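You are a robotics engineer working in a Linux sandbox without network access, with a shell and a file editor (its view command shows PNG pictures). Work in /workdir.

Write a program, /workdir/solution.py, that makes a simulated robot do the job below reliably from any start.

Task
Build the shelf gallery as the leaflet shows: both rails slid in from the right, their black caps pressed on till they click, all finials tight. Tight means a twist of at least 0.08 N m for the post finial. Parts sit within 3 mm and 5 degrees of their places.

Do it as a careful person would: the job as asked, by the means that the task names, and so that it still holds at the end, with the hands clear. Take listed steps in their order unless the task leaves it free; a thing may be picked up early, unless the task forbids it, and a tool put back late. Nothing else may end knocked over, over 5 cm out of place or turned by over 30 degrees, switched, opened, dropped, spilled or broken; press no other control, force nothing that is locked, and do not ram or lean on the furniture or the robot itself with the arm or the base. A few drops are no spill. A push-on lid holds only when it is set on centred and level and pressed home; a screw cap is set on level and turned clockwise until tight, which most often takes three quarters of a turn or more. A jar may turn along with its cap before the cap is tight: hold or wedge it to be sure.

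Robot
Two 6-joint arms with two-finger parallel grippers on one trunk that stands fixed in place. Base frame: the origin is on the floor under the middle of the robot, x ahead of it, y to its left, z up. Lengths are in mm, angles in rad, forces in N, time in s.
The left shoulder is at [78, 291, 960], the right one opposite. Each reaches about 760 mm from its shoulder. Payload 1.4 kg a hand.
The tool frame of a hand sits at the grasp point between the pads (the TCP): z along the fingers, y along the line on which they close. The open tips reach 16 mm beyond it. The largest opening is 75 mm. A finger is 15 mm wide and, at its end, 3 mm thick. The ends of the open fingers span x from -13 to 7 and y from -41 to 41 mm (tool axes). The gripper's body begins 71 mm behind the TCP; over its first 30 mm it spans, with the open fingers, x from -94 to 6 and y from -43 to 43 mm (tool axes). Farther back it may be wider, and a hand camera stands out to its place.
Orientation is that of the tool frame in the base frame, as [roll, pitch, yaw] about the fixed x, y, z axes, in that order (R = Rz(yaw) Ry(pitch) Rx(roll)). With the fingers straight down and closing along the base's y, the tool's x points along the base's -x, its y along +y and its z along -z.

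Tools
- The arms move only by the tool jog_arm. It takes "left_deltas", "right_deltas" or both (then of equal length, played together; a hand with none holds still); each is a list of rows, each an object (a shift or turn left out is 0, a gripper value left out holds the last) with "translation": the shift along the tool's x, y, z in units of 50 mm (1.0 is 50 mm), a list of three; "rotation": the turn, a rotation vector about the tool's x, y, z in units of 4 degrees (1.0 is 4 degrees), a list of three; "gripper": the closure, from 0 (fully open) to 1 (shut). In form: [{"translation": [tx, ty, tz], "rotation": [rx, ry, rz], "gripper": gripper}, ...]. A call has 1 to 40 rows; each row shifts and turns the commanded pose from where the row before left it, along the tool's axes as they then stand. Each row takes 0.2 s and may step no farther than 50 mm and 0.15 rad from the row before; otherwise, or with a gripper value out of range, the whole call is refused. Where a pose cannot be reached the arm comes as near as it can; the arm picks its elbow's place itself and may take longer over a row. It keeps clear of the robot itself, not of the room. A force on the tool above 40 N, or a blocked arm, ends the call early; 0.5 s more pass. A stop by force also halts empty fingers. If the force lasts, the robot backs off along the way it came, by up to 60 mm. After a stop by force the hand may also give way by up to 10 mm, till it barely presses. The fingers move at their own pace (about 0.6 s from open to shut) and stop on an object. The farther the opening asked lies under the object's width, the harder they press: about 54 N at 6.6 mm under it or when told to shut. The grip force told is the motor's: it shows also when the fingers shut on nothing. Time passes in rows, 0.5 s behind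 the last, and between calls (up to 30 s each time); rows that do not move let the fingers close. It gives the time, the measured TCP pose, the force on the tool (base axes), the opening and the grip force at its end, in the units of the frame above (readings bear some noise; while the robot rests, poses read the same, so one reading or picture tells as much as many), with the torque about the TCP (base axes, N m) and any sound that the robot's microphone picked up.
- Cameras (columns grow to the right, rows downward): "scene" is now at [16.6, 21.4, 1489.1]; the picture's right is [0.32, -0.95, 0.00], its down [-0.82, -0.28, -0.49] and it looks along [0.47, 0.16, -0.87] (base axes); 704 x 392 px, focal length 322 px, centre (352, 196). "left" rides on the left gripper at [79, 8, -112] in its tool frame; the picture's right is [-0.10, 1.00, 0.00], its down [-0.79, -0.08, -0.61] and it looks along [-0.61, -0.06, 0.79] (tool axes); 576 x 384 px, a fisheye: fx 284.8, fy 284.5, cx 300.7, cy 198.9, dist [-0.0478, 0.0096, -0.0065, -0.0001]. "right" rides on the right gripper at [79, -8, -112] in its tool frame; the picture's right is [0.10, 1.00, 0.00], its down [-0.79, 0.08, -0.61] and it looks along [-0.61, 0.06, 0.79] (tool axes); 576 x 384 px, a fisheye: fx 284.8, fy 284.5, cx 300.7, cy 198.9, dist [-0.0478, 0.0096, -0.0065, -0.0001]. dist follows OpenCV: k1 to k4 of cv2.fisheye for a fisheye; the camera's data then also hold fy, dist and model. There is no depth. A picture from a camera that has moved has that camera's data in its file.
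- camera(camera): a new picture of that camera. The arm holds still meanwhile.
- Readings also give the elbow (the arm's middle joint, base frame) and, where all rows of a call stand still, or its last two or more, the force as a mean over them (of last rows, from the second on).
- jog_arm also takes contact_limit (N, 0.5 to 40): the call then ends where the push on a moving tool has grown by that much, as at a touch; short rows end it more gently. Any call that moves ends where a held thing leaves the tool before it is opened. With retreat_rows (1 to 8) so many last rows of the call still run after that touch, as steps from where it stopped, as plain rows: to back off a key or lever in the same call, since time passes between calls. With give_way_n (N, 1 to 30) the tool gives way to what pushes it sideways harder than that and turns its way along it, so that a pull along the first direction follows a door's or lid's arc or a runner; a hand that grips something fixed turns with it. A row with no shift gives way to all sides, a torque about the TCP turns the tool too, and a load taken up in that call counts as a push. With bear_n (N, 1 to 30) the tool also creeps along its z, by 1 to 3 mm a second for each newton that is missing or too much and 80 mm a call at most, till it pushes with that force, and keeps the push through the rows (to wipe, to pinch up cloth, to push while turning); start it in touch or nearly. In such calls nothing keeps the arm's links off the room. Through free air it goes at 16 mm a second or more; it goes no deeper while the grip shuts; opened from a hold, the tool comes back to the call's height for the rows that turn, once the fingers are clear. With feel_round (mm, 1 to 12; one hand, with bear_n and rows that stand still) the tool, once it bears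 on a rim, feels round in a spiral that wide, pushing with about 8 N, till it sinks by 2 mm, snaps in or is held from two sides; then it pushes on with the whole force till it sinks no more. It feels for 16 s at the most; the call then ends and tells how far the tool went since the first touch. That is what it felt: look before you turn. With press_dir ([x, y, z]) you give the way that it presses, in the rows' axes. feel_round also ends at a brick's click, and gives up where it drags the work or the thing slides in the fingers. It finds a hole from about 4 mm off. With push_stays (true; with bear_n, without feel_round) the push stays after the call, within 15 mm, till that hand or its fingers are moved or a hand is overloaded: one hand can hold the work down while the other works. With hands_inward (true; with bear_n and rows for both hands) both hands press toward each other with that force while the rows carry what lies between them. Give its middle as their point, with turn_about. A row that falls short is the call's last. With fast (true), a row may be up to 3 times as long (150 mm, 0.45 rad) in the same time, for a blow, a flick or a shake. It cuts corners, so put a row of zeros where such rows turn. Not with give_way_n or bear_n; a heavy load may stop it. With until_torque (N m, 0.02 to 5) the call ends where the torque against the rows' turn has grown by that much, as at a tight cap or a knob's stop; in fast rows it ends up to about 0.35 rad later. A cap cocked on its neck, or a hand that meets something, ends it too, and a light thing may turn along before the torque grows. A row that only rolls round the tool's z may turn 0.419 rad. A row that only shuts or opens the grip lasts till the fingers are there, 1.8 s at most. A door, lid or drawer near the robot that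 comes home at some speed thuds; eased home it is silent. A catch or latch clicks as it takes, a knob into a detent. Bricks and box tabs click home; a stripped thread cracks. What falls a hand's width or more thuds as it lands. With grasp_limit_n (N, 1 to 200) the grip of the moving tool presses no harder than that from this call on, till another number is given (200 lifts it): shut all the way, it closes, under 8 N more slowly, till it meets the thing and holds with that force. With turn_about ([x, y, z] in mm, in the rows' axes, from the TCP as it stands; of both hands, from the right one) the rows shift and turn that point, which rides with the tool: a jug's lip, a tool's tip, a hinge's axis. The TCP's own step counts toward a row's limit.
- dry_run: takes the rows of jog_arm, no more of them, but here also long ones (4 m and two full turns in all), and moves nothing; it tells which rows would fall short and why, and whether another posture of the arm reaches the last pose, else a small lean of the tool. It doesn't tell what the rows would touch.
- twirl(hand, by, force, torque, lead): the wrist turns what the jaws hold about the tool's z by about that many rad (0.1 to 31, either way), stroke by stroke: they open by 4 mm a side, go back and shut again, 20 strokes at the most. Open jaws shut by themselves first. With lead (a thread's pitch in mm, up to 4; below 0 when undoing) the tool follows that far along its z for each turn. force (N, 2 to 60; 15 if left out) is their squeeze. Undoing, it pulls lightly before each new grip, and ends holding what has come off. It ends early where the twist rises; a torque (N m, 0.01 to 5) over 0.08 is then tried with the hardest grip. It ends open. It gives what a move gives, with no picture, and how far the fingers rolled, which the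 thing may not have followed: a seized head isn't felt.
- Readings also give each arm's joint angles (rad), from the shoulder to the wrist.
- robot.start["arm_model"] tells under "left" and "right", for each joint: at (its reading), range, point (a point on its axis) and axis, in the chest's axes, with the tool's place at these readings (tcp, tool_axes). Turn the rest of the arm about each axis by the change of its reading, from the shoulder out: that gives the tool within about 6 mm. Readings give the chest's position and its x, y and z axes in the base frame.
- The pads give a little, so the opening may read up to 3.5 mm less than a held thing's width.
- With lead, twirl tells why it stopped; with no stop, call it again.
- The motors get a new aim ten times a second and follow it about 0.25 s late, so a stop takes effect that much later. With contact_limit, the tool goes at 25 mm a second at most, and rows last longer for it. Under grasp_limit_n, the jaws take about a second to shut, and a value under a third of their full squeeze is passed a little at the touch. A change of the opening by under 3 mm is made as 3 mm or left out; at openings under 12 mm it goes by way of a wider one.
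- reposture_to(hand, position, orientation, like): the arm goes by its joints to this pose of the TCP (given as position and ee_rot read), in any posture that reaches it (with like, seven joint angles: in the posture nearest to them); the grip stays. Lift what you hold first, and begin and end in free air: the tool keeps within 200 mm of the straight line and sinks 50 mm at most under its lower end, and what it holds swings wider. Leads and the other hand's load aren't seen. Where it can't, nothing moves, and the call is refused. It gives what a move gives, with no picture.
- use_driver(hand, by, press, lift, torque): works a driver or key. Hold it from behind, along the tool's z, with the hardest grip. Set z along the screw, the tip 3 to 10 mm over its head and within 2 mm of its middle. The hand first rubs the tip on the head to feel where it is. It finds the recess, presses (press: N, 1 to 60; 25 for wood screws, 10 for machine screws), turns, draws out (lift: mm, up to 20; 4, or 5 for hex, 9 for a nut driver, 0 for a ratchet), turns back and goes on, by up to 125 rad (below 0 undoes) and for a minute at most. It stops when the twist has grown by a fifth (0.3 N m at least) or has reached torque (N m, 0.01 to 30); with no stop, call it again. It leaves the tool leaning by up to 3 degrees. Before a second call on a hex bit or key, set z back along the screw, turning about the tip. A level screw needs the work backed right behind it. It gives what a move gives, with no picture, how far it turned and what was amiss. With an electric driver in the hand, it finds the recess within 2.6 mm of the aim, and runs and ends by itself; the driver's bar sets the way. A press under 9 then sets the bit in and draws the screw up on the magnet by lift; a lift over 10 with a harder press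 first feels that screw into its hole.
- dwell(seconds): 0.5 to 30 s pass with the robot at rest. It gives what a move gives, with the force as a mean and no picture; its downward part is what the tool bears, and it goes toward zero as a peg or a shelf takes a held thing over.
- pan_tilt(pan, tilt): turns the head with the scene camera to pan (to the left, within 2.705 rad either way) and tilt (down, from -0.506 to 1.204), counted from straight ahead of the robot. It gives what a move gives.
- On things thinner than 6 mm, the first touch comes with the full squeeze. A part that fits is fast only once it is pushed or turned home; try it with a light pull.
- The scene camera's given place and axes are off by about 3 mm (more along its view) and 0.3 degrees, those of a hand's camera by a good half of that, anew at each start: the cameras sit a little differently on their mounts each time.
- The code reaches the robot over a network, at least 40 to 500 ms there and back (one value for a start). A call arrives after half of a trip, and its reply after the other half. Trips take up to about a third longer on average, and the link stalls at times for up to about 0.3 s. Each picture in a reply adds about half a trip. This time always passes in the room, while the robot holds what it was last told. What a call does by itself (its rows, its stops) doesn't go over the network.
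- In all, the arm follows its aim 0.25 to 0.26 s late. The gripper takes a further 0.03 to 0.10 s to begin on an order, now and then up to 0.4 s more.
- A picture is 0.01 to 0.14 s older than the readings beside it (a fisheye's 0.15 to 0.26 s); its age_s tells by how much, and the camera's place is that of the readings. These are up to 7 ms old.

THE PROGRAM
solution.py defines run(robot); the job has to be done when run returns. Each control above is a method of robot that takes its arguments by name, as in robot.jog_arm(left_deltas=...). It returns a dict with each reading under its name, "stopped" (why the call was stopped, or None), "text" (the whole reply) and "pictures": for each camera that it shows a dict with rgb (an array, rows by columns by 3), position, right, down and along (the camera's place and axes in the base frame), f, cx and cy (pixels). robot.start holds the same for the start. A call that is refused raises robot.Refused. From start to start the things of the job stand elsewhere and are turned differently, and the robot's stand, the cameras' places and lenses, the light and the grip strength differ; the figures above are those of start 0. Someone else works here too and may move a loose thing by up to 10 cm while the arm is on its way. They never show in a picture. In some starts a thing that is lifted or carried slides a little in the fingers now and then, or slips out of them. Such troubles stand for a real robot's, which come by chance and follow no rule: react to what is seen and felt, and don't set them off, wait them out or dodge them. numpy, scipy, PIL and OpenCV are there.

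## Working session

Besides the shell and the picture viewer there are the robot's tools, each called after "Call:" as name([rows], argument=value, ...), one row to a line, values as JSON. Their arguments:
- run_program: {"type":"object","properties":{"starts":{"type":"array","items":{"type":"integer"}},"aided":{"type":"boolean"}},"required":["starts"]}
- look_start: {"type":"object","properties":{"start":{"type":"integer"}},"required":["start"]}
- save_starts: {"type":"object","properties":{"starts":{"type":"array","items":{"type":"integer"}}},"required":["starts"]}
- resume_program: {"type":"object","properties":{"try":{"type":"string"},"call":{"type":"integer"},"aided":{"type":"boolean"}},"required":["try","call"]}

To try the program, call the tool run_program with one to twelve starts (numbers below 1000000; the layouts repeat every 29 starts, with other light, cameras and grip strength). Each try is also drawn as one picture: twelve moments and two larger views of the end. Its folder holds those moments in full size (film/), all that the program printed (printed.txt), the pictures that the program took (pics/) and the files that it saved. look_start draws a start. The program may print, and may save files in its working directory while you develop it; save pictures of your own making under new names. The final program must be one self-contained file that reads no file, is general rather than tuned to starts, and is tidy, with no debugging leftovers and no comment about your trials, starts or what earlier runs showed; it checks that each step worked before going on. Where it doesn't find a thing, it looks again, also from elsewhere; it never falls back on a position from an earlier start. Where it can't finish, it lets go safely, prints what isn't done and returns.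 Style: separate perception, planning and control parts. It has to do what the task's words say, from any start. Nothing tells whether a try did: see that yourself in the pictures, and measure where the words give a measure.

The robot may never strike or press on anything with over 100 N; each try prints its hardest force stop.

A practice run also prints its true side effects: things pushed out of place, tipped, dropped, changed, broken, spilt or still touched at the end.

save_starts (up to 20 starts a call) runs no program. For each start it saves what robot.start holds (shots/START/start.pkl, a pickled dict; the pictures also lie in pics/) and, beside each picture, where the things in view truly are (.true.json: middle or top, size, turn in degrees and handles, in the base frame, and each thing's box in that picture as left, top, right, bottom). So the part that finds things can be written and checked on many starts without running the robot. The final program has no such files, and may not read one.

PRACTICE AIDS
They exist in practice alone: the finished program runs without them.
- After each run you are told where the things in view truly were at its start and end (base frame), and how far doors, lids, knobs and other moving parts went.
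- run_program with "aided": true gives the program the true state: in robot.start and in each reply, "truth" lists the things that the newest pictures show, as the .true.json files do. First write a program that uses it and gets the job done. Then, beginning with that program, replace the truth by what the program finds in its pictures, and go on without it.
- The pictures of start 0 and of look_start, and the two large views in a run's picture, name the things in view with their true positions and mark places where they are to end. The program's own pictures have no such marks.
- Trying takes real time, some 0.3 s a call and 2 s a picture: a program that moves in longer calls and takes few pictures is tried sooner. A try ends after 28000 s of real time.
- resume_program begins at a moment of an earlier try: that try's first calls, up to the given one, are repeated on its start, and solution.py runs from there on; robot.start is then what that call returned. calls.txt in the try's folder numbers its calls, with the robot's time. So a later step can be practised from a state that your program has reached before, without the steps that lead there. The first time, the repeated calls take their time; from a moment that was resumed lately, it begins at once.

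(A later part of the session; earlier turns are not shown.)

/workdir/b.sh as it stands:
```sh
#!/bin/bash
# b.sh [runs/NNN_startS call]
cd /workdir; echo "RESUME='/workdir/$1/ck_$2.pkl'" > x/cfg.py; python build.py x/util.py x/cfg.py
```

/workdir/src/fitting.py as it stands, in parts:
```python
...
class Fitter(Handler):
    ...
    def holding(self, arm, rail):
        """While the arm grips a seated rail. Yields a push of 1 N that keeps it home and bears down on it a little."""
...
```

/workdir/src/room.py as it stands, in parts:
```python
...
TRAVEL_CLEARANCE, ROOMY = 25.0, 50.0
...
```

```bash
cd /workdir && cat src/job.py src/fitting.py
```

```text
# ----------------------------------------------------------------------------
# The job: the leaflet's steps in their order, and getting over setbacks
# ----------------------------------------------------------------------------
class Job(Fitter):
    TRIES = 6

    def steps(self):
        """Posts and finials go on from the end that is harder to reach."""
        def reach(seat):
            return min(np.linalg.norm((self.board.pose @ seat.pose)[:3, 3] - base) for base in ARM_BASE.values())

        order = -1 if self.board is not None and reach(POST_SEATS[-1]) > reach(POST_SEATS[0]) else 1
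        return POST_SEATS[::order] + [RAIL_SEATS[0], CAP_SEATS[0], RAIL_SEATS[1], CAP_SEATS[1]] + FINIAL_SEATS[::order]

    def persist(self, name, step):
        """Works at a step, looking again where something is astray, till it is done. Returns whether it is."""
        trouble, self.shunned = None, []
        for tried in range(self.TRIES):
            try:
                if trouble is not None:
                    self.recover(trouble, tried)
                step()
                return True
            except (Setback, self.robot.Refused) as setback:
                print("%s: %s" % (name, setback))
                trouble = setback
        return False

    def gather(self):
        """Draws nearer the parts that are hard to reach, or will be once the gallery stands."""
        for arm in self.arms.values():
            self.put_down(arm)
        far = [t for t in self.things if t.kind in CATCH_POINTS and not self.within_reach(t)]
        if sum(self.haul(part) for part in far):
            self.survey()

    def finish(self, seat):
        fit = {POST: self.fit_post, RAIL: self.fit_rail, CAP: self.fit_cap, FINIAL: self.fit_finial}[seat.kind]
        done = self.persist(seat.name, lambda: seat in self.fast or fit(seat))
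        if done:
            self.fast.add(seat)
        return done

    def check_rails(self):
        """The capped rails can still slide a little, so they are pushed home till both are seen to be there."""
        for _ in range(3):
            if not any([self.push_home(seat, 1.2) for seat in RAIL_SEATS]):
                return

    def clear(self, arm):
        """Takes the load off a hand; an empty one is drawn back from what it touches."""
        if arm.held is not None and arm.empty():
            part, arm.held = arm.held, None
            self.place(part, None if part.seat is None else max(part.seat.out(inverse(self.board.pose) @ part.pose), 0))
        arm.relax()
        if arm.held is None:
            if not arm.empty():
                arm.open(min(arm.gap + FINGER_ROOM, arm.OPEN))
            if self.room(arm).hand_clearance(arm.pose[None], arm.gap)[0] < 15:
                arm.move(plan_standoff(self.room(arm), arm.pose, arm.gap), 0.25)

    def put_down(self, arm):
        """Lays the part in the hand, if any, on a free spot."""
        for T, stance in resting_places(arm.held, self.things, self.clutter, self.area) if arm.held else ():
            with contextlib.suppress(Setback):
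                return self.rest(arm, T, stance)

    def recover(self, trouble, tried):
        """Frees the hands. A part in the hand gets a second go before it is put down and taken anew."""
        for arm in self.arms.values():
            self.shunned.append(arm.pose)
            self.clear(arm)
        holders = [arm for arm in self.arms.values() if arm.held is not None]
        if holders and tried % 2 == 0:
            self.put_down(holders[0])
        if isinstance(trouble, Astray) or tried > 1:
            self.survey()

    def work(self):
        for _ in range(3):
            with contextlib.suppress(Setback):
                self.survey()
                break
        if self.clutter is not None:
            self.persist("gathering", self.gather)
            if all(self.finish(seat) for seat in self.steps()) and not self.persist("rails", self.check_rails):
                self.fast -= set(RAIL_SEATS)

    def stand_back(self):
        for step, arm in itertools.product((self.clear, self.put_down, self.park), self.arms.values()):
            with contextlib.suppress(Setback, self.robot.Refused):
                step(arm)


def run(robot):
    job = Job(robot)
    job.work()
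    if job.clutter is not None:
        job.stand_back()
    missing = [seat.name for seat in job.steps() if seat not in job.fast]
    print("Not done: " + ", ".join(missing) if missing else "The shelf gallery is built.")


# ----------------------------------------------------------------------------
# Control: fitting each kind of part
# ----------------------------------------------------------------------------
CAP_FORCES = (6, 11, 14, 17, 20, 23)
FINIAL_GRIP, FINIAL_TWIST = 35.0, 0.14
SEATED = 2.0


class Fitter(Handler):
    """A `frame` is the board's pose as one arm finds it."""

    def fit_post(self, seat):
        """The tenon's corner goes in first, is drawn into the socket's corner, and the post is then set upright."""
        frame, post = self.board.pose, self.seated(seat)
        if post is not None and seat.out(post.local) < SEATED:
            return
        arm = self.fetch(seat, lambda room: rate_grasps(room, GRASPS[POST], [frame @ seat.pose]))
        post, home = arm.held, seat.at(0, self.best_spin(arm, seat, (0, math.pi), (0, 40)))

        def tool(corner, tilt, inset, height):
            R = rot_exp(np.cross(UP, unit(corner)) * math.radians(tilt))
            return frame @ home @ pose(R, corner * (6.1 - inset) + UP * (TENON + height) - R @ corner * 5.7) @ inverse(post.local)

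        corners = vec((1, 1, 0), (1, -1, 0), (-1, 1, 0), (-1, -1, 0))
        stages = [np.array([tool(c, 8, 3.5, height) for c in corners]) for height in (0, 25)]
        corner = corners[rate_tools(self.room(arm, alone=True), stages, arm.gap, 0.0).argmin()]
        self.travel(arm, tool(corner, 8, 3.5, 25))
        arm.settle(tool(corner, 8, 3.5, 9), 1.5, 2, pace=0.25)
        frame = self.gauge(arm, apply(frame @ home, [UP * (TENON + h) for h in (2, 14, 35)]), UP, 1.4)
        inward, foot = (frame @ home)[:3, :3] @ unit(corner), apply(frame @ home, UP * TENON)
        with self.entering(arm, seat):
            arm.settle(tool(corner, 8, 3.5, 3), 1.0, 4)
            arm.press(Push(tool(corner, 8, 3.5, -1), -3 * UP, foot), Push(tool(corner, 8, 0, -3), 3 * inward - 3 * UP, foot),
                      Push(tool(corner, 0, 0.4, -8), inward - 3 * UP, foot), pause=4)
            print('   post in', d6(frame @ home, post.pose))
            if seat.out(inverse(frame) @ post.pose) > TENON - 3:
                arm.feel(Push(tool(corner, 0, 0.4, -3), -3 * UP, foot), 5.0)
            arm.press(*[Push(tool(corner, 0, 0.4, -TENON), -force * UP, foot) for force in (8, 2)], pause=2)
            print('   post', d6(frame @ home, post.pose))
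            if seat.out(inverse(frame) @ post.pose) > 8:
                raise Setback("the post did not go into its socket")
        self.let_go(arm, POST_WIDTH + FINGER_ROOM, 0.0)
        if self.inspect(arm, post) > SEATED:
            raise Setback("the post stands proud of its socket")

    def fit_rail(self, seat):
        """A hand threads the rail through the first posts, lets go, and pushes it home by its head."""
        arm = None if self.seated(seat) else self.thread_rail(seat)
        for _ in range(4):
            arm = self.push_home(seat, SEATED, arm)
            if arm is None:
                return
        raise Setback("the rail does not go home")

    def push_home(self, seat, tolerance, observer=None):
        """Pushes on a rail's head if it is seen to stand out by more than the tolerance; returns the arm that did."""
        rail = self.seated(seat)
        nearest = min(self.arms.values(), key=lambda arm: np.linalg.norm(rail.pose[:3, 3] - ARM_BASE[arm.side]))
        out = self.inspect(observer or nearest, rail)
        if out < tolerance:
            return None
        stages = [left for left in (150, 75) if left < out - 20] + [0]
        arm, pushes = self.poise(rail, [out] + stages)
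        for start, end, left in zip(pushes, pushes[1:], stages):
            self.slide(arm, start.tool, end.tool)
            self.place(rail, left)
        arm.press(pushes[-1].times(4))
        arm.relax()
        arm.move(shifted(arm.pose, -12 * pushes[-1].wrench[:3]), 0.3)
        arm.move(plan_standoff(self.room(arm), arm.pose, arm.gap), 0.3)
        return arm

    def thread_rail(self, seat):
        """Two posts bear the rail when it is let go; beyond them it finds the holes better by itself."""
        frame, before_post = self.board.pose, RAIL_LENGTH - RAIL_HEAD
        stages = (before_post + 10, before_post - 151)
        arm = self.fetch(seat, lambda room: rate_grasps(room, GRASPS[RAIL], [frame @ seat.at(out) for out in stages]))
        rail, spin = arm.held, self.best_spin(arm, seat, np.radians(ALL_ROUND), stages)

        def tool(out):
            return frame @ seat.at(out, spin) @ inverse(rail.local)

        self.travel(arm, tool(before_post + 30))
        arm.settle(tool(before_post + 14), 1.5, 2, pace=0.25)
        frame = self.gauge(arm, apply(frame @ seat.pose, [UP * (RAIL_HEAD - d) for d in (2, 14, 40)]), frame[:3, 0])
        self.make_way(arm, [tool(out) for out in np.linspace(*stages, 6)])
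        with self.entering(arm, seat):
            arm.settle(tool(before_post + 4), 1.0, 4)
            self.slide(arm, tool(before_post + 4), tool(stages[1]))
            holes = apply(frame @ seat.pose, [UP * (RAIL_HEAD + d) for d in (-20, 8, 88)])
            frame = self.gauge(arm, holes, frame[:3, 0], 2.5)
            print('   threaded', apply(inverse(rail.pose) @ frame @ seat.pose, [UP * (RAIL_HEAD + d) for d in (8, 88)]))
            if np.abs(apply(inverse(rail.pose) @ frame @ seat.pose, [UP * (RAIL_HEAD + d) for d in (8, 88)])[:, :2]).max() > 7:
                raise Astray("the rail missed a post's hole")
        self.let_go(arm, 26.0, seat.out(inverse(frame) @ rail.pose))
        return arm

    def slide(self, arm, start, end):
        """Pushes a rail along in steps too short to move the board; where it sticks, eases off and feels round."""
        way = unit((end - start)[:3, 3])
        for share in np.linspace(0, 1, int(pose_gap(start, end)[0] / 12) + 2)[1:]:
            T = blend(start, end, share)
            for radius in (2.0, 4.0, 6.0, None):
                arm.press(Push(T, 0.4 * way), pace=0.25)
                lag = (T - arm.pose)[:3, 3] @ way
                if lag < 7:
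                    break
                print('   slide', d6(T, arm.pose), 'lag %.1f' % lag, arm.force, share)
                if radius is None:
                    raise Astray("the rail does not slide")
                arm.move(shifted(T, -(lag + 8) * way), 0.25)
                arm.feel(Push(shifted(T, -lag * way), 0.7 * way), radius)
            arm.trim(shifted(T, -lag * way))

    def poise(self, rail, outs):
        """Brings the shut fingers of the handier arm behind a rail's head.

        Returns that arm, and pushes of 1 N on the head with the rail so far out."""
        way = self.board.pose[:3, :3] @ -rail.seat.way
        heads = [(self.board.pose @ rail.seat.at(out))[:3, 3] - UP * out / 80 for out in [outs[0] + 12] + outs]
        plans = [(*plan_prod(self.room(arm, [rail], alone=True), heads, way, 6.0), arm) for arm in self.arms.values()]
        cost, tools, arm = min(plans, key=lambda plan: plan[0])
        if not np.isfinite(cost):
            raise Setback("no way to push on the rail's head")
        self.make_way(arm, tools)
        self.travel(arm, plan_standoff(self.room(arm, alone=True), tools[0], 0.0), 0.0)
        believed = self.board.pose
        local = self.gauge(arm, np.array(heads[1:2])) @ inverse(believed)
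        arm.settle(local @ tools[0], 1.0, 4, pace=0.25)
        return arm, [Push(local @ T, way, apply(local, head)) for T, head in zip(tools[1:], heads[1:])]

    @contextlib.contextmanager
    def holding(self, arm, rail):
        """While the arm grips a seated rail. Yields a push of 1 N that keeps it home and bears down on it a little."""
        way, gap = self.board.pose[:3, :3] @ -rail.seat.way, RAIL_WIDTH + FINGER_ROOM
        T = plan_hold(self.room(arm, [rail]), rail, CAP_FORCES[2] * way)
        if T is None:
            raise Setback("no way to hold the rail")
        grasp = inverse(rail.pose) @ T
        self.travel(arm, plan_standoff(self.room(arm, alone=True), T, gap), gap)
        found = self.gauge(arm, apply(rail.pose, [UP * grasp[2, 3]])) @ rail.local
        arm.settle(found @ grasp, 1.0, 4, pace=0.25)
        try:
            arm.grip()
            print('   hold', grasp[2, 3], 'lean %.0f' % math.degrees(math.acos(-T[2, 2])), d6(found @ grasp, arm.pose), arm.gap)
            if abs(arm.gap - RAIL_WIDTH) > 2.5:
                raise Setback("the fingers missed the rail")
            yield Push(found @ grasp, way - 0.1 * UP, apply(found, UP * grasp[2, 3]))
        finally:
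            self.let_go(arm, gap)

    def fit_cap(self, seat):
        """One hand slips the cap over the rail's tip and presses till it snaps, while the other holds the rail."""
        frame, rail = self.board.pose, self.seated(RAIL_SEATS[CAP_SEATS.index(seat)])
        way, stages = frame[:3, :3] @ seat.way, (0, CAP_DEPTH + 20)
        arm = self.fetch(seat, lambda room: rate_pressing(room, GRASPS[CAP], [frame @ seat.at(out) for out in stages],
                                                          -CAP_FORCES[2] * way), ["left" if way[1] > 0 else "right"])
        cap, spin = arm.held, self.best_spin(arm, seat, np.radians(ALL_ROUND), stages, -CAP_FORCES[2] * way)

        def tool(out):
            return frame @ seat.at(out, spin) @ inverse(cap.local)

        def over_tip():
            return seat.out(inverse(frame) @ cap.pose) < CAP_DEPTH - 5

        self.travel(arm, tool(CAP_DEPTH + 20))
        arm.settle(tool(CAP_DEPTH + 9), 1.5, 2, pace=0.25)
        frame = self.gauge(arm, apply(frame @ seat.pose, np.vstack([ring(3, CAP_DEPTH + d, 3) for d in (1, 8)])), way)
        with self.holding(arm.partner, rail) as backing:
            arm.partner.press(backing.times(3))
            with self.entering(arm, seat):
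                arm.settle(tool(CAP_DEPTH + 3), 0.6, 6)
                arm.press(Push(tool(6), -0.3 * way), pace=0.1)
                print('   slipped on', d6(tool(0), arm.pose), over_tip(), 'backing', d6(backing.tool, arm.partner.pose))
                if not over_tip():
                    arm.feel(Push(tool(CAP_DEPTH - 3), -way), 5.0)
                    arm.press(Push(tool(3), -way))
                if not over_tip():
                    raise Setback("the cap does not go over the rail's tip")
                self.squeeze(arm, Push(tool(0), -way, apply(frame @ seat.pose, UP * CAP_DEPTH)), backing)
            self.fast.add(seat)
            self.let_go(arm, 30.0, 0.0)

    def squeeze(self, arm, pressing, backing):
        """Presses ever harder, against the other hand, till a snap is heard."""
        backer, snaps, trouble = arm.partner, arm.snaps, "the cap did not snap on"
        try:
            for wanted in CAP_FORCES:
                force, counter = min(wanted, arm.strongest(pressing)), min(wanted + 3, backer.strongest(backing))
                arm.press_against(pressing.times(force), backing.times(counter))
                print('   pressed %.1f %.1f' % (force, counter), (arm.pose - pressing.tool)[:3, 3] @ self.board.pose[:3, :3], (backer.pose - backing.tool)[:3, 3] @ self.board.pose[:3, :3], arm.force @ self.board.pose[:3, :3], backer.force @ self.board.pose[:3, :3])
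                if force < wanted and arm.snaps == snaps:
                    arm.bear(pressing.wrench[:3], wanted)
                    print('   borne', wanted, (arm.pose - pressing.tool)[:3, 3] @ self.board.pose[:3, :3], (backer.pose - backing.tool)[:3, 3] @ self.board.pose[:3, :3], arm.force @ self.board.pose[:3, :3], backer.force @ self.board.pose[:3, :3])
                if arm.snaps > snaps or pose_gap(backer.pose, backing.tool)[0] > 20:
                    break
            for share in (0.6, 0.3, 0):
                arm.press_against(pressing.times(share * force), backing.times(share * (counter - 3) + 3))
        except Setback as setback:
            trouble = str(setback)
        if arm.snaps == snaps:
            raise Setback(trouble)

    def fit_finial(self, seat):
        """The finial is set on its stud, screwed down in strokes, and tried again once it is seen to be down."""
        if self.seated(seat) is None:
            self.set_on_stud(seat)
        finial, post = self.seated(seat), self.seated(POST_SEATS[FINIAL_SEATS.index(seat)])
        rooms = {side: self.room(arm, [finial, post], alone=True) for side, arm in self.arms.items()}
        side, stroke = plan_stroke(rooms, self.board.pose @ seat.pose)
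        if side is None:
            raise Setback("no way to turn the finial")
        arm = self.arms[side]
        print('   stroke', side, 8 * len(stroke) - 8, 'lean %.0f' % math.degrees(math.acos(-stroke[0][2, 2])))
        self.screw(arm, finial, stroke)
        if self.inspect(arm, finial) > SEATED:
            raise Setback("the finial is not down on its post")

    def set_on_stud(self, seat):
        """The finial first touches the stud's top off centre: it is over the stud once it comes to rest lower than that."""
        frame, stages, top = self.board.pose, (THREAD_LENGTH, 35), STUD_TOP - POST_TOP
        arm = self.fetch(seat, lambda room: rate_grasps(room, GRASPS[FINIAL], [frame @ seat.at(THREAD_LENGTH)]))
        finial, spin = arm.held, self.best_spin(arm, seat, np.radians(ALL_ROUND), stages)

        def tool(out, aside=0.0):
            T = frame @ seat.at(out, spin) @ inverse(finial.local)
            return shifted(T, aside * unit(np.cross(UP, T[:3, :3] @ arm.model.mount[:3, 3])))

        def bearing(aside=0.0):
            return Push(tool(THREAD_LENGTH - 1.5, aside), -1.5 * UP, apply(frame @ seat.pose, 8 * UP))

        def lower(aside=0.0):
            arm.move(shifted(arm.pose, UP * max((tool(14) - arm.pose)[2, 3], 0)), 0.25)
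            arm.settle(tool(12.5, aside), 0.7, 5)
            arm.press(bearing(aside), pace=0.15, pause=3)

        self.travel(arm, tool(35))
        arm.settle(tool(16), 1.5, 2, pace=0.25)
        points = apply(frame @ seat.pose, np.vstack([ring(5, h, 3) for h in (7, 14)]))
        frame = self.gauge(arm, points, UP)
        with self.entering(arm, seat):
            lower(5.0)
            on_top, too_high = arm.pose[2, 3], seat.out(inverse(frame) @ finial.pose) - top
            print('   on top', too_high)
            self.mend_depth(arm, too_high)
            for attempt in range(4):
                lower()
                if on_top - arm.pose[2, 3] < 1.3 and attempt:
                    arm.feel(bearing(), 2.5 + 1.5 * attempt)
                sunk, on_top = on_top - arm.pose[2, 3], max(on_top, arm.pose[2, 3])
                frame = self.gauge(arm, points, UP)
                off = (inverse(frame @ seat.pose) @ finial.pose)[:3, 3]
                print('   set on', off, 'sunk %.1f' % sunk)
                if 1.3 < sunk < 5.5 and np.hypot(*off[:2]) < 4.5:
                    break
            else:
                raise Setback("the finial does not go over its stud")
        self.let_go(arm, FINIAL_WIDTH + FINGER_ROOM, THREAD_LENGTH)

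    @staticmethod
    def mend_depth(arm, too_high):
        """A touch has shown the held part lower than believed. Much of that is put down to its distance from the camera."""
        sight = unit(arm.held.middle - (arm.pose @ arm.model.mount)[:3, 3])
        arm.held.pose = shifted(arm.held.pose, sight * (too_high - np.clip(too_high, -1.5, 1.5)) / max(-sight[2], 0.6))

    def screw(self, arm, finial, stroke):
        """Turns a finial down its thread, and on till two strokes in a row end at once at the twist that counts as tight.

        The grip is so light that the fingers slip before the thread comes to harm."""
        seat, gap = finial.seat, FINIAL_WIDTH + FINGER_ROOM
        tools = self.board.pose @ seat.pose @ stroke
        self.make_way(arm, tools)
        self.travel(arm, plan_standoff(self.room(arm, alone=True), tools[0], gap), gap)
        centre = self.gauge(arm, apply(self.board.pose @ seat.pose, [10 * UP])) @ seat.pose
        tools, axis = centre @ stroke, apply(centre, 10 * UP)
        step = pose_gap(tools[0], tools[1])[1] / (2 * math.pi)
        turns, needed, stops = 0.0, max(seat.out(finial.local), 0) / THREAD_PITCH + 0.1, 0
        while stops < 2:
            if turns > needed + 4:
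                raise Astray("the finial does not get tight")
            off = arm.settle(tools[0], 1.0, 4, pace=0.25)
            before = d6(tools[0], arm.pose)[:3]
            arm.grip(FINIAL_GRIP if turns < needed + 2 else 200.0)
            if abs(arm.gap - FINIAL_WIDTH) > 3.5:
                raise Astray("the fingers missed the finial")
            after = d6(tools[0], arm.pose)[:3]
            pushes = [Push(T, -1.5 * UP * (turns < 1), axis) for T in tools[1:]]
            if turns < needed - step:
                stopped = arm.turn(pushes[:math.ceil((needed - turns) / step)])
            else:
                stopped = arm.turn(pushes, until_torque=FINIAL_TWIST)
            reached = np.argmin([pose_gap(T, arm.pose)[1] for T in tools])
            turns, stops = turns + max(reached, 1) * step, (stops + 1) * (stopped and reached <= 4)
            if turns > needed - step or turns < 0.5 or off > 3: print('   turned %.2f' % turns, stopped, before, after, d6(tools[reached], arm.pose)[:3], arm.gap, arm.reply[arm.side + '_torque'])
            self.place(finial, max(needed - turns, 0) * THREAD_PITCH)
            arm.relax()
            arm.open(gap)
            if stops < 2:
                arm.glide([arm.aim_for(arm.joints_for(T)) for T in tools[reached::-1]])
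        arm.move(plan_standoff(self.room(arm), arm.pose, gap), 0.25)
```

```bash
cd /workdir
./b.sh && cat src/handle.py src/bench.py
```

```text
2869 lines


# ----------------------------------------------------------------------------
# Control: taking, carrying and setting down parts
# ----------------------------------------------------------------------------
class Handler(Bench):
    """Brings parts into the hand that can fit them."""

    def on_table(self, thing, slack=1.0):
        return Freedom(thing, vec(4, 4, 1.2) * slack, (0.6, 0.6, slack * min(8.0, 200 / thing.shape.radius)))

    def in_hand(self, thing, lone_view):
        """The hand's own camera can hardly tell how far off the part is."""
        turn, arm = (0.8, 2.5, 0.8) if thing.kind in (POST, RAIL) else (2, 5, 2), thing.parent
        sight = arm.pose @ pose(rot_y(math.atan2(-arm.model.mount[0, 3], -arm.model.mount[2, 3])))
        return Freedom(thing, (2.5, 0.8, 0.8 if lone_view else 2.5), turn, sight)

    def sight_lying(self, view, thing):
        """A survey of a part that is about to be taken."""
        way = np.zeros(3) if thing.seat is None else self.board.pose[:3, :3] @ thing.seat.way
        shifts = [d * way for d in (-8, 8) if way.any()] + list(ring(10, 0, 6))
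        return search([view], self.things, thing, [shifted(thing.pose, s) for s in shifts], lambda: [self.on_table(thing)])

    def sight_held(self, views, arm, board_freedom):
        """A survey of the board and of the part in the hand, which may have slid or swung between the fingers."""
        slides = [pose(p=p[[0, 2, 1]]) for p in np.vstack([ring(7, 0, 6), ring(14, 0, 10)])]
        swings = [pose(rot_y(math.radians(a))) for a in (6, -6, 12, -12)]
        starts = [arm.pose @ T @ arm.held.local for T in slides + swings]
        return search(views, self.things, arm.held, starts, lambda: [board_freedom, self.in_hand(arm.held, len(views) == 1)])

    def take(self, thing, arm, grasp, width, slack=4.5):
        """Grips a part with the tool at `grasp` in its frame; the fingers have to stop within `slack` of `width`."""
        gap = width + FINGER_ROOM
        self.travel(arm, plan_standoff(self.room(arm, alone=True), thing.pose @ grasp, gap), gap)
        survey = self.sight_lying(self.look(arm), thing)
        if not (survey.confirms(thing, LIKELY) or survey.confirms(thing, 0.3) and survey.filling(thing) > 0.75):
            raise Astray("the %s is not where it was" % thing.kind.name)
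        survey.commit()
        shorter = thing.pose @ grasp @ np.array([pose(p=-back * UP) for back in np.arange(0, 3.1, 0.5)])
        T = shorter[(joint_margin(arm.model.rough_joints(shorter)) > 0.005).argmax()]
        arm.settle(shifted(T, -min(pose_gap(T, arm.pose)[0], 30) * T[:3, 2]), 2.0, 2)
        for rise in (0, 1.5, 3, 4.5):
            arm.settle(shifted(T, rise * UP), 1.2, 4, pace=0.25)
            arm.grip()
            print('   grip', d6(T, arm.pose), 'gap', arm.gap)
            if arm.gap < width + 1.5:
                break
            arm.open(gap)
        if not width - slack < arm.gap < width + 1.5:
            self.let_go(arm, gap)
            raise Astray("the fingers missed the %s" % thing.kind.name)
        unaligned = untwist(inverse(arm.pose) @ thing.pose @ grasp) * vec(1, 0, 1, 0, 1, 0)
        way = UP if thing.seat is None else self.board.pose[:3, :3] @ thing.seat.way
        thing.parent, thing.local, thing.seat, arm.held = arm, twist(unaligned) @ inverse(grasp), None, thing
        arm.move(shifted(T, 25 * way), 0.25)

    def let_go(self, arm, gap, out=None):
        """Opens the fingers without load on them and draws them back; a part is left so far `out` of its seat."""
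        arm.relax()
        thing, arm.held = arm.held, None
        if thing is not None:
            self.place(thing, out)
        arm.open(gap)
        arm.move(plan_standoff(self.room(arm), arm.pose, gap), 0.25)

    def set_down(self, arm, targets, stance, costs=0.0):
        """Sets the part in the hand down in the handiest of some poses."""
        thing, gap = arm.held, arm.gap + FINGER_ROOM
        tools = targets @ inverse(thing.local)
        costs = costs + rate_tools(self.room(arm, alone=True), with_approach(tools), gap, 0.0)
        if not np.isfinite(costs.min()):
            raise Setback("no way to set the %s down" % thing.kind.name)
        T, target = tools[costs.argmin()], targets[costs.argmin()]
        self.travel(arm, shifted(T, 25 * UP))
        arm.settle(shifted(T, 5 * UP), 1.5, 3, pace=0.25)
        arm.press(Push(shifted(T, -UP), -1.5 * UP, apply(target, thing.shape.middle)), pace=0.15)
        self.let_go(arm, gap)
        thing.pose, thing.stance = shifted(target, (thing.pose - target)[:3, 3] * vec(1, 1, 0)), stance

    def rest(self, arm, T, stance):
        """Sets the part in the hand down at T, turned about its own axis as suits the arm."""
        self.set_down(arm, T @ np.array([pose(rot_z(a)) for a in GRASPS[arm.held.kind].spins]), stance)

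    def room_when_built(self, arm):
        built = [Thing(seat.kind, self.board.pose @ seat.pose) for seat in POST_SEATS + RAIL_SEATS + FINIAL_SEATS]
        return Room(arm.model, built + [t for t in self.things if t.kind.top is not None], self.clutter)

    def within_reach(self, thing):
        return any(rate_grasps(self.room_when_built(arm), GRASPS[thing.kind], [thing.pose]).min() < 6
                   for arm in self.arms.values())

    def haul(self, thing):
        """Catches hold of a part as it lies and draws it nearer. Returns whether there is a way to."""
        plans = [(*plan_catch(self.room(arm, [thing], alone=True), thing), arm) for arm in self.arms.values()]
        cost, T, arm = min(plans, key=lambda plan: plan[0])
        if np.isfinite(cost):
            others = [t for t in self.things if t is not thing]
            targets, costs = haul_targets(thing, arm.side, others, *free_spots(others, self.clutter, self.area))
            grasp = inverse(thing.pose) @ T
            costs += rate_tools(self.room_when_built(arm), [targets @ grasp], CATCH_WIDTH, 0.0)
            self.take(thing, arm, grasp, CATCH_WIDTH, CATCH_WIDTH - 8)
            self.set_down(arm, targets, thing.stance, costs)
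        return np.isfinite(cost)

    def plan(self, thing, goal_costs):
        rooms = {side: self.room(arm, [thing], alone=True) for side, arm in self.arms.items()}
        return plan_hop(rooms, thing, goal_costs, lambda: resting_places(thing, self.things, self.clutter, self.area))

    def seated(self, seat):
        return next((t for t in self.things if t.seat is seat and t.parent is self.board), None)

    def fetch(self, seat, rate, sides=tuple(ARM_BASE)):
        """Passes a part on till the arm on one of the sides holds it in a way that suits the seat; returns that arm.

        `rate(room)` gives the costs of the grasps at the seat for the room's arm."""
        for arm in self.arms.values():
            if arm.held is not None:
                return arm
        parts = [self.seated(seat)] if self.seated(seat) else [t for t in self.things if t.kind is seat.kind and t.parent is None]
        if not parts:
            raise Astray("no loose %s is to be seen" % seat.kind.name)
        goal_costs = {side: rate(self.room(self.arms[side], parts[:1] * bool(parts[0].seat), alone=True)) for side in sides}
        for _ in range(4):
            hops = [(hop, part) for part in parts for hop in [self.plan(part, goal_costs)] if hop is not None]
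            if not hops:
                break
            hop, part = min(hops, key=lambda entry: entry[0].cost)
            arm = self.arms[hop.side]
            self.take(part, arm, hop.grasp, hop.width)
            if hop.target is None:
                return arm
            self.rest(arm, hop.target, hop.stance)
            parts = [part]
        if any(self.haul(part) for part in parts if part.kind in CATCH_POINTS and part.parent is None):
            raise Astray("a %s had to be drawn nearer first" % seat.kind.name)
        raise Astray("no way to bring a %s to its place" % seat.kind.name)

    def best_spin(self, arm, seat, spins, outs, force=np.zeros(3)):
        """Of like turns of the held part about its axis, the one that suits the arm best while it goes into the seat."""
        stages = [self.board.pose @ np.array([seat.at(out, a) for a in spins]) @ inverse(arm.held.local) for out in outs]
        cost = rate_tools(self.room(arm, alone=True), with_approach(stages[0]) + stages[1:], arm.gap + 10, 0.0)
        if not np.isfinite(cost.min()):
            raise Setback("the %s can't be brought to its place as it is held" % arm.held.kind.name)
        usable = np.isfinite(cost)
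        cost[usable] += rate_giving(arm.model, stages[0][usable], (self.board.pose @ seat.pose)[:3, 3], force)
        return spins[cost.argmin()]

    @contextlib.contextmanager
    def entering(self, arm, seat):
        """While the held part goes into a seat. After a setback it is drawn out again, or left there if it sticks."""
        part, begun, way = arm.held, arm.pose, self.board.pose[:3, :3] @ seat.way
        part.seat = seat
        try:
            yield
        except Setback:
            if arm.held is part and not arm.empty():
                arm.relax()
                if arm.draw(shifted(arm.pose, way * ((begun - arm.pose)[:3, 3] @ way + 10))):
                    part.seat = None
                else:
                    self.let_go(arm, arm.gap + FINGER_ROOM, max(seat.out(inverse(self.board.pose) @ part.pose), 0))
            raise

    def gauge(self, arm, points, axis=None, enough=1.0):
        """The board's pose as this arm finds it near some points. A part that it holds is measured too,
        with the help of the other hand's camera, for going in along `axis`."""
        held, focus, views = arm.held, points.mean(0), []
        if held is not None:
            eye = (arm.pose @ arm.model.mount)[:3, 3]
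            bodies = [(t.shape, t.pose) for t in self.things] + arm.bodies()[:2]
            known = insight(eye, focus) * max(share_seen(eye, points, bodies), 0.3) * self.look(arm).shows(points).mean()
            views = self.watch(arm.partner, points, [held], known, axis, enough)
        views.insert(0, self.look(arm))
        for _ in range(4):
            freedom = board_about(self.board, focus)
            survey = self.sight_held(views, arm, freedom) if held else Survey(views, [freedom], self.things, (12, 6, 3.5, 2.5))
            frame = survey.pose_of(self.board)
            change = untwist(inverse(self.board.pose) @ frame) * vec(1, 1, 0, 0, 0, 1)
            moved = np.linalg.norm(change[:2]) > 5 or abs(change[5]) > 0.01
            self.board.pose = self.board.pose @ twist(change * (1 if moved else 0.4))
            if not moved:
                break
        if not survey.confirms(self.board, 0.55):
            raise Astray("the board is not where it was")
        if held is not None:
            if not survey.confirms(held, 0.42):
                raise Setback("the %s is not in the hand as thought" % held.kind.name)
            held.pose = survey.pose_of(held)
        return frame


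# ----------------------------------------------------------------------------
# Control: both arms at the table, looking and travelling
# ----------------------------------------------------------------------------
def stand(x, y, z, yaw, lean):
    return pose(tool_down(math.radians(yaw), math.radians(lean)), vec(x, y, z))


PARKING = {"left": stand(260, 470, 990, 35, 5), "right": stand(260, -470, 990, -35, 5)}
LOOKOUTS = {"left": [stand(*p) for p in ((330, 200, 930, -15, 25), (300, 80, 900, -10, 0), (450, 130, 890, -50, 20),
                                         (540, 250, 900, -60, 40), (590, 400, 900, 0, 45), (480, 360, 890, 50, 15),
                                         (420, 570, 900, 20, 30), (290, 480, 900, 45, 0), (270, 320, 900, -5, 0))],
            "right": [stand(*p) for p in ((350, -80, 930, 25, 25), (300, -110, 900, 10, 0), (440, 0, 890, 60, 30),
                                          (540, -130, 900, 60, 40), (590, -230, 900, 0, 45), (470, -150, 890, -35, 15),
                                          (430, -360, 900, 70, 30), (380, -330, 900, 5, 15))]}


class Bench:
    """The arms, and what is known of the things on the table. `fast` holds the seats that are finished."""

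    def __init__(self, robot):
        self.robot = robot
        self.arms = {side: Arm(robot, side) for side in ARM_BASE}
        self.arms["left"].partner, self.arms["right"].partner = self.arms["right"], self.arms["left"]
        self.things, self.board, self.area, self.clutter = [], None, None, None
        self.fast, self.shunned, self.tours = set(), [], 0

    @staticmethod
    def sweep(arm, T):
        """Moves between poses that are high over the table."""
        arm.swing(joint_steps([arm.q, arm.joints_for(T)], 0.05)[1:])

    def tour(self, arm):
        """Views from all round the table; each further tour takes them from somewhat other places."""
        views, sway = [], self.tours * 2.4
        for T in LOOKOUTS[arm.side]:
            if self.tours:
                T = pose(rot_z(0.3 * math.sin(sway)) @ T[:3, :3], T[:3, 3] + 25 * heading(sway) + 15 * UP)
            if joint_margin(arm.model.joints(T)) > 0.03 or not self.tours:
                if self.board is None:
                    self.sweep(arm, T)
                    views.append(arm.look())
                elif self.try_travel(arm, T, arm.OPEN):
                    views.append(self.look(arm))
        return views

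    def calibrate(self):
        """Finds the board, and on it the errors of both arms. Returns the views taken."""
        views = []
        for arm in self.arms.values():
            self.sweep(arm.partner, PARKING[arm.partner.side])
            own = self.tour(arm)
            fit_mount(arm.model, own[:4])
            arm.model.calibrated = True
            views += own
        self.tours += 1
        for view in views:
            view.update()
        board = calibrate_on_board(views, board_guesses(views))
        if board is None:
            raise Astray("the board is not to be seen")
        for arm in self.arms.values():
            arm.locate(arm.read)
        self.board, self.area = Thing(BOARD, board, BOARD.stances[0]), table_area(views)
        self.things = [self.board]
        return views

    def review(self):
        """Finds the board again and checks the parts on it that aren't fast. Returns the views taken."""
        views = []
        for arm in self.arms.values():
            if arm.held is None:
                self.park(arm.partner)
                views += self.tour(arm)
        self.tours += 1
        if not views or not refind_board(views, self.things, self.board):
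            raise Astray("the board is not to be seen")
        for part in self.things:
            if part.parent is self.board and part.seat not in self.fast:
                self.place(part, locate_in_seat(views, self.things, part))
        return views

    def survey(self):
        """Looks over the table with the hand cameras and finds the kit.

        A thing that isn't found again keeps its place, unless the views show that it has left."""
        views = self.calibrate() if self.board is None else self.review()
        loose = [t for t in self.things[1:] if t.parent is None]
        self.things = [t for t in self.things if t not in loose]
        for kind in (HOLDER, RAIL_REST, CAP_REST, RAIL, POST, FINIAL, CAP):
            wanted = kind.count - sum(t.kind is kind for t in self.things)
            found = find(views, self.things, kind, wanted, self.area) if wanted else []
            found += [t for t in loose if t.kind is kind and solidity(views, t) > -0.2 and not any(overlap(t, f) for f in found)]
            self.things += found[:wanted]
        self.clutter = self.clutter or Clutter(views, self.things, self.area)

    def place(self, part, out):
        """Notes how far a part stands out of its seat; None means that it isn't there."""
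        if out is None:
            part.attach(None)
            part.seat = None
        else:
            part.parent, part.local = self.board, part.seat.at(out)

    def room(self, arm, without=(), alone=False):
        things = [t for t in self.things if t not in without and t is not arm.held]
        return Room(arm.model, things, self.clutter, None if alone else arm.partner, self.shunned)

    def try_travel(self, arm, T, gap=None, insist=False):
        """Brings the tool to T if there is a clear route, or, if it insists, a narrow one.

        An empty hand changes its opening to `gap` on the way."""
        if arm.adrift:
            arm.anchor()
        goal, widest, room = arm.joints_for(T), max(arm.gap, gap or 0), self.room(arm)
        if room.other_clearance(T[None])[0] < 10:
            return False
        route = plan_route(room, arm.q, goal, widest, arm.held, 0.08)
        if route is None and insist:
            route = plan_route(room, arm.q, goal, widest, arm.held, 0.025)
        if route is None:
            return False
        path = joint_steps([arm.q] + route, 0.03)
        if not arm.may_swing(path[1:]):
            return False
        clear = minimum_filter1d(room.clearance(path, widest, arm.held), 5)
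        arm.swing(path[1:], np.clip(clear / 70, 0.2, 1.0 if arm.held is None else 0.7)[1:], gap)
        arm.anchor(30.0)
        return True

    def travel(self, arm, T, gap=None):
        """Brings the tool to T; an idle arm that is in the way is parked first."""
        other = arm.partner
        if not self.try_travel(arm, T, gap):
            if other.held is None and not self.parked(other):
                self.try_travel(other, PARKING[other.side], insist=True)
            if not self.try_travel(arm, T, gap, insist=True):
                raise Setback("no clear way for the %s arm" % arm.side)

    def parked(self, arm):
        return pose_gap(arm.pose, PARKING[arm.side])[0] < 50

    def park(self, arm):
        if not self.parked(arm):
            self.travel(arm, PARKING[arm.side])

    def make_way(self, arm, tools):
        """Parks the other arm if it is near any of the tool poses that this one is about to pass."""
        if self.room(arm).other_clearance(np.array(tools)).min() < 20:
            self.park(arm.partner)

    def look(self, arm):
        return arm.look(arm.partner.bodies())

    def watch(self, arm, points, without=(), known=np.zeros((3, 3)), axis=np.zeros(3), enough=1.0):
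        """Views of some points, for which the arm finds itself lookouts till their place is known well enough."""
        bodies = [(t.shape, t.pose) for t in self.things if t not in without] + arm.partner.bodies()
        views = []
        while len(views) < 2 and doubt(known, axis) > enough:
            for T, then in plan_lookouts(self.room(arm), arm.pose, points, bodies, known, axis):
                if doubt(then, axis) < 0.8 * doubt(known, axis) and self.try_travel(arm, T, arm.OPEN):
                    views.append(self.look(arm))
                    known = then
                    break
            else:
                break
        return views

    def inspect(self, arm, part):
        """How far a part stands out of its seat, as this arm, or else the other, sees it from close by."""
        way = self.board.pose[:3, :3] @ part.seat.way
        points = apply(part.pose, ring(6, {POST: 50, RAIL: 4}.get(part.kind, 12), 4))
        views = self.watch(arm, points, [part], 20 * (np.eye(3) - np.outer(way, way)), enough=1.1)
        out = locate_in_seat(views or [self.look(arm)], self.things, part)
        if out is None and arm.partner.held is None:
            self.park(arm)
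            out = locate_in_seat(self.watch(arm.partner, points, [part], enough=1.3), self.things, part)
        if out is None:
            raise Astray("the %s is not to be seen in its place" % part.seat.name)
        self.place(part, out)
        return out
```

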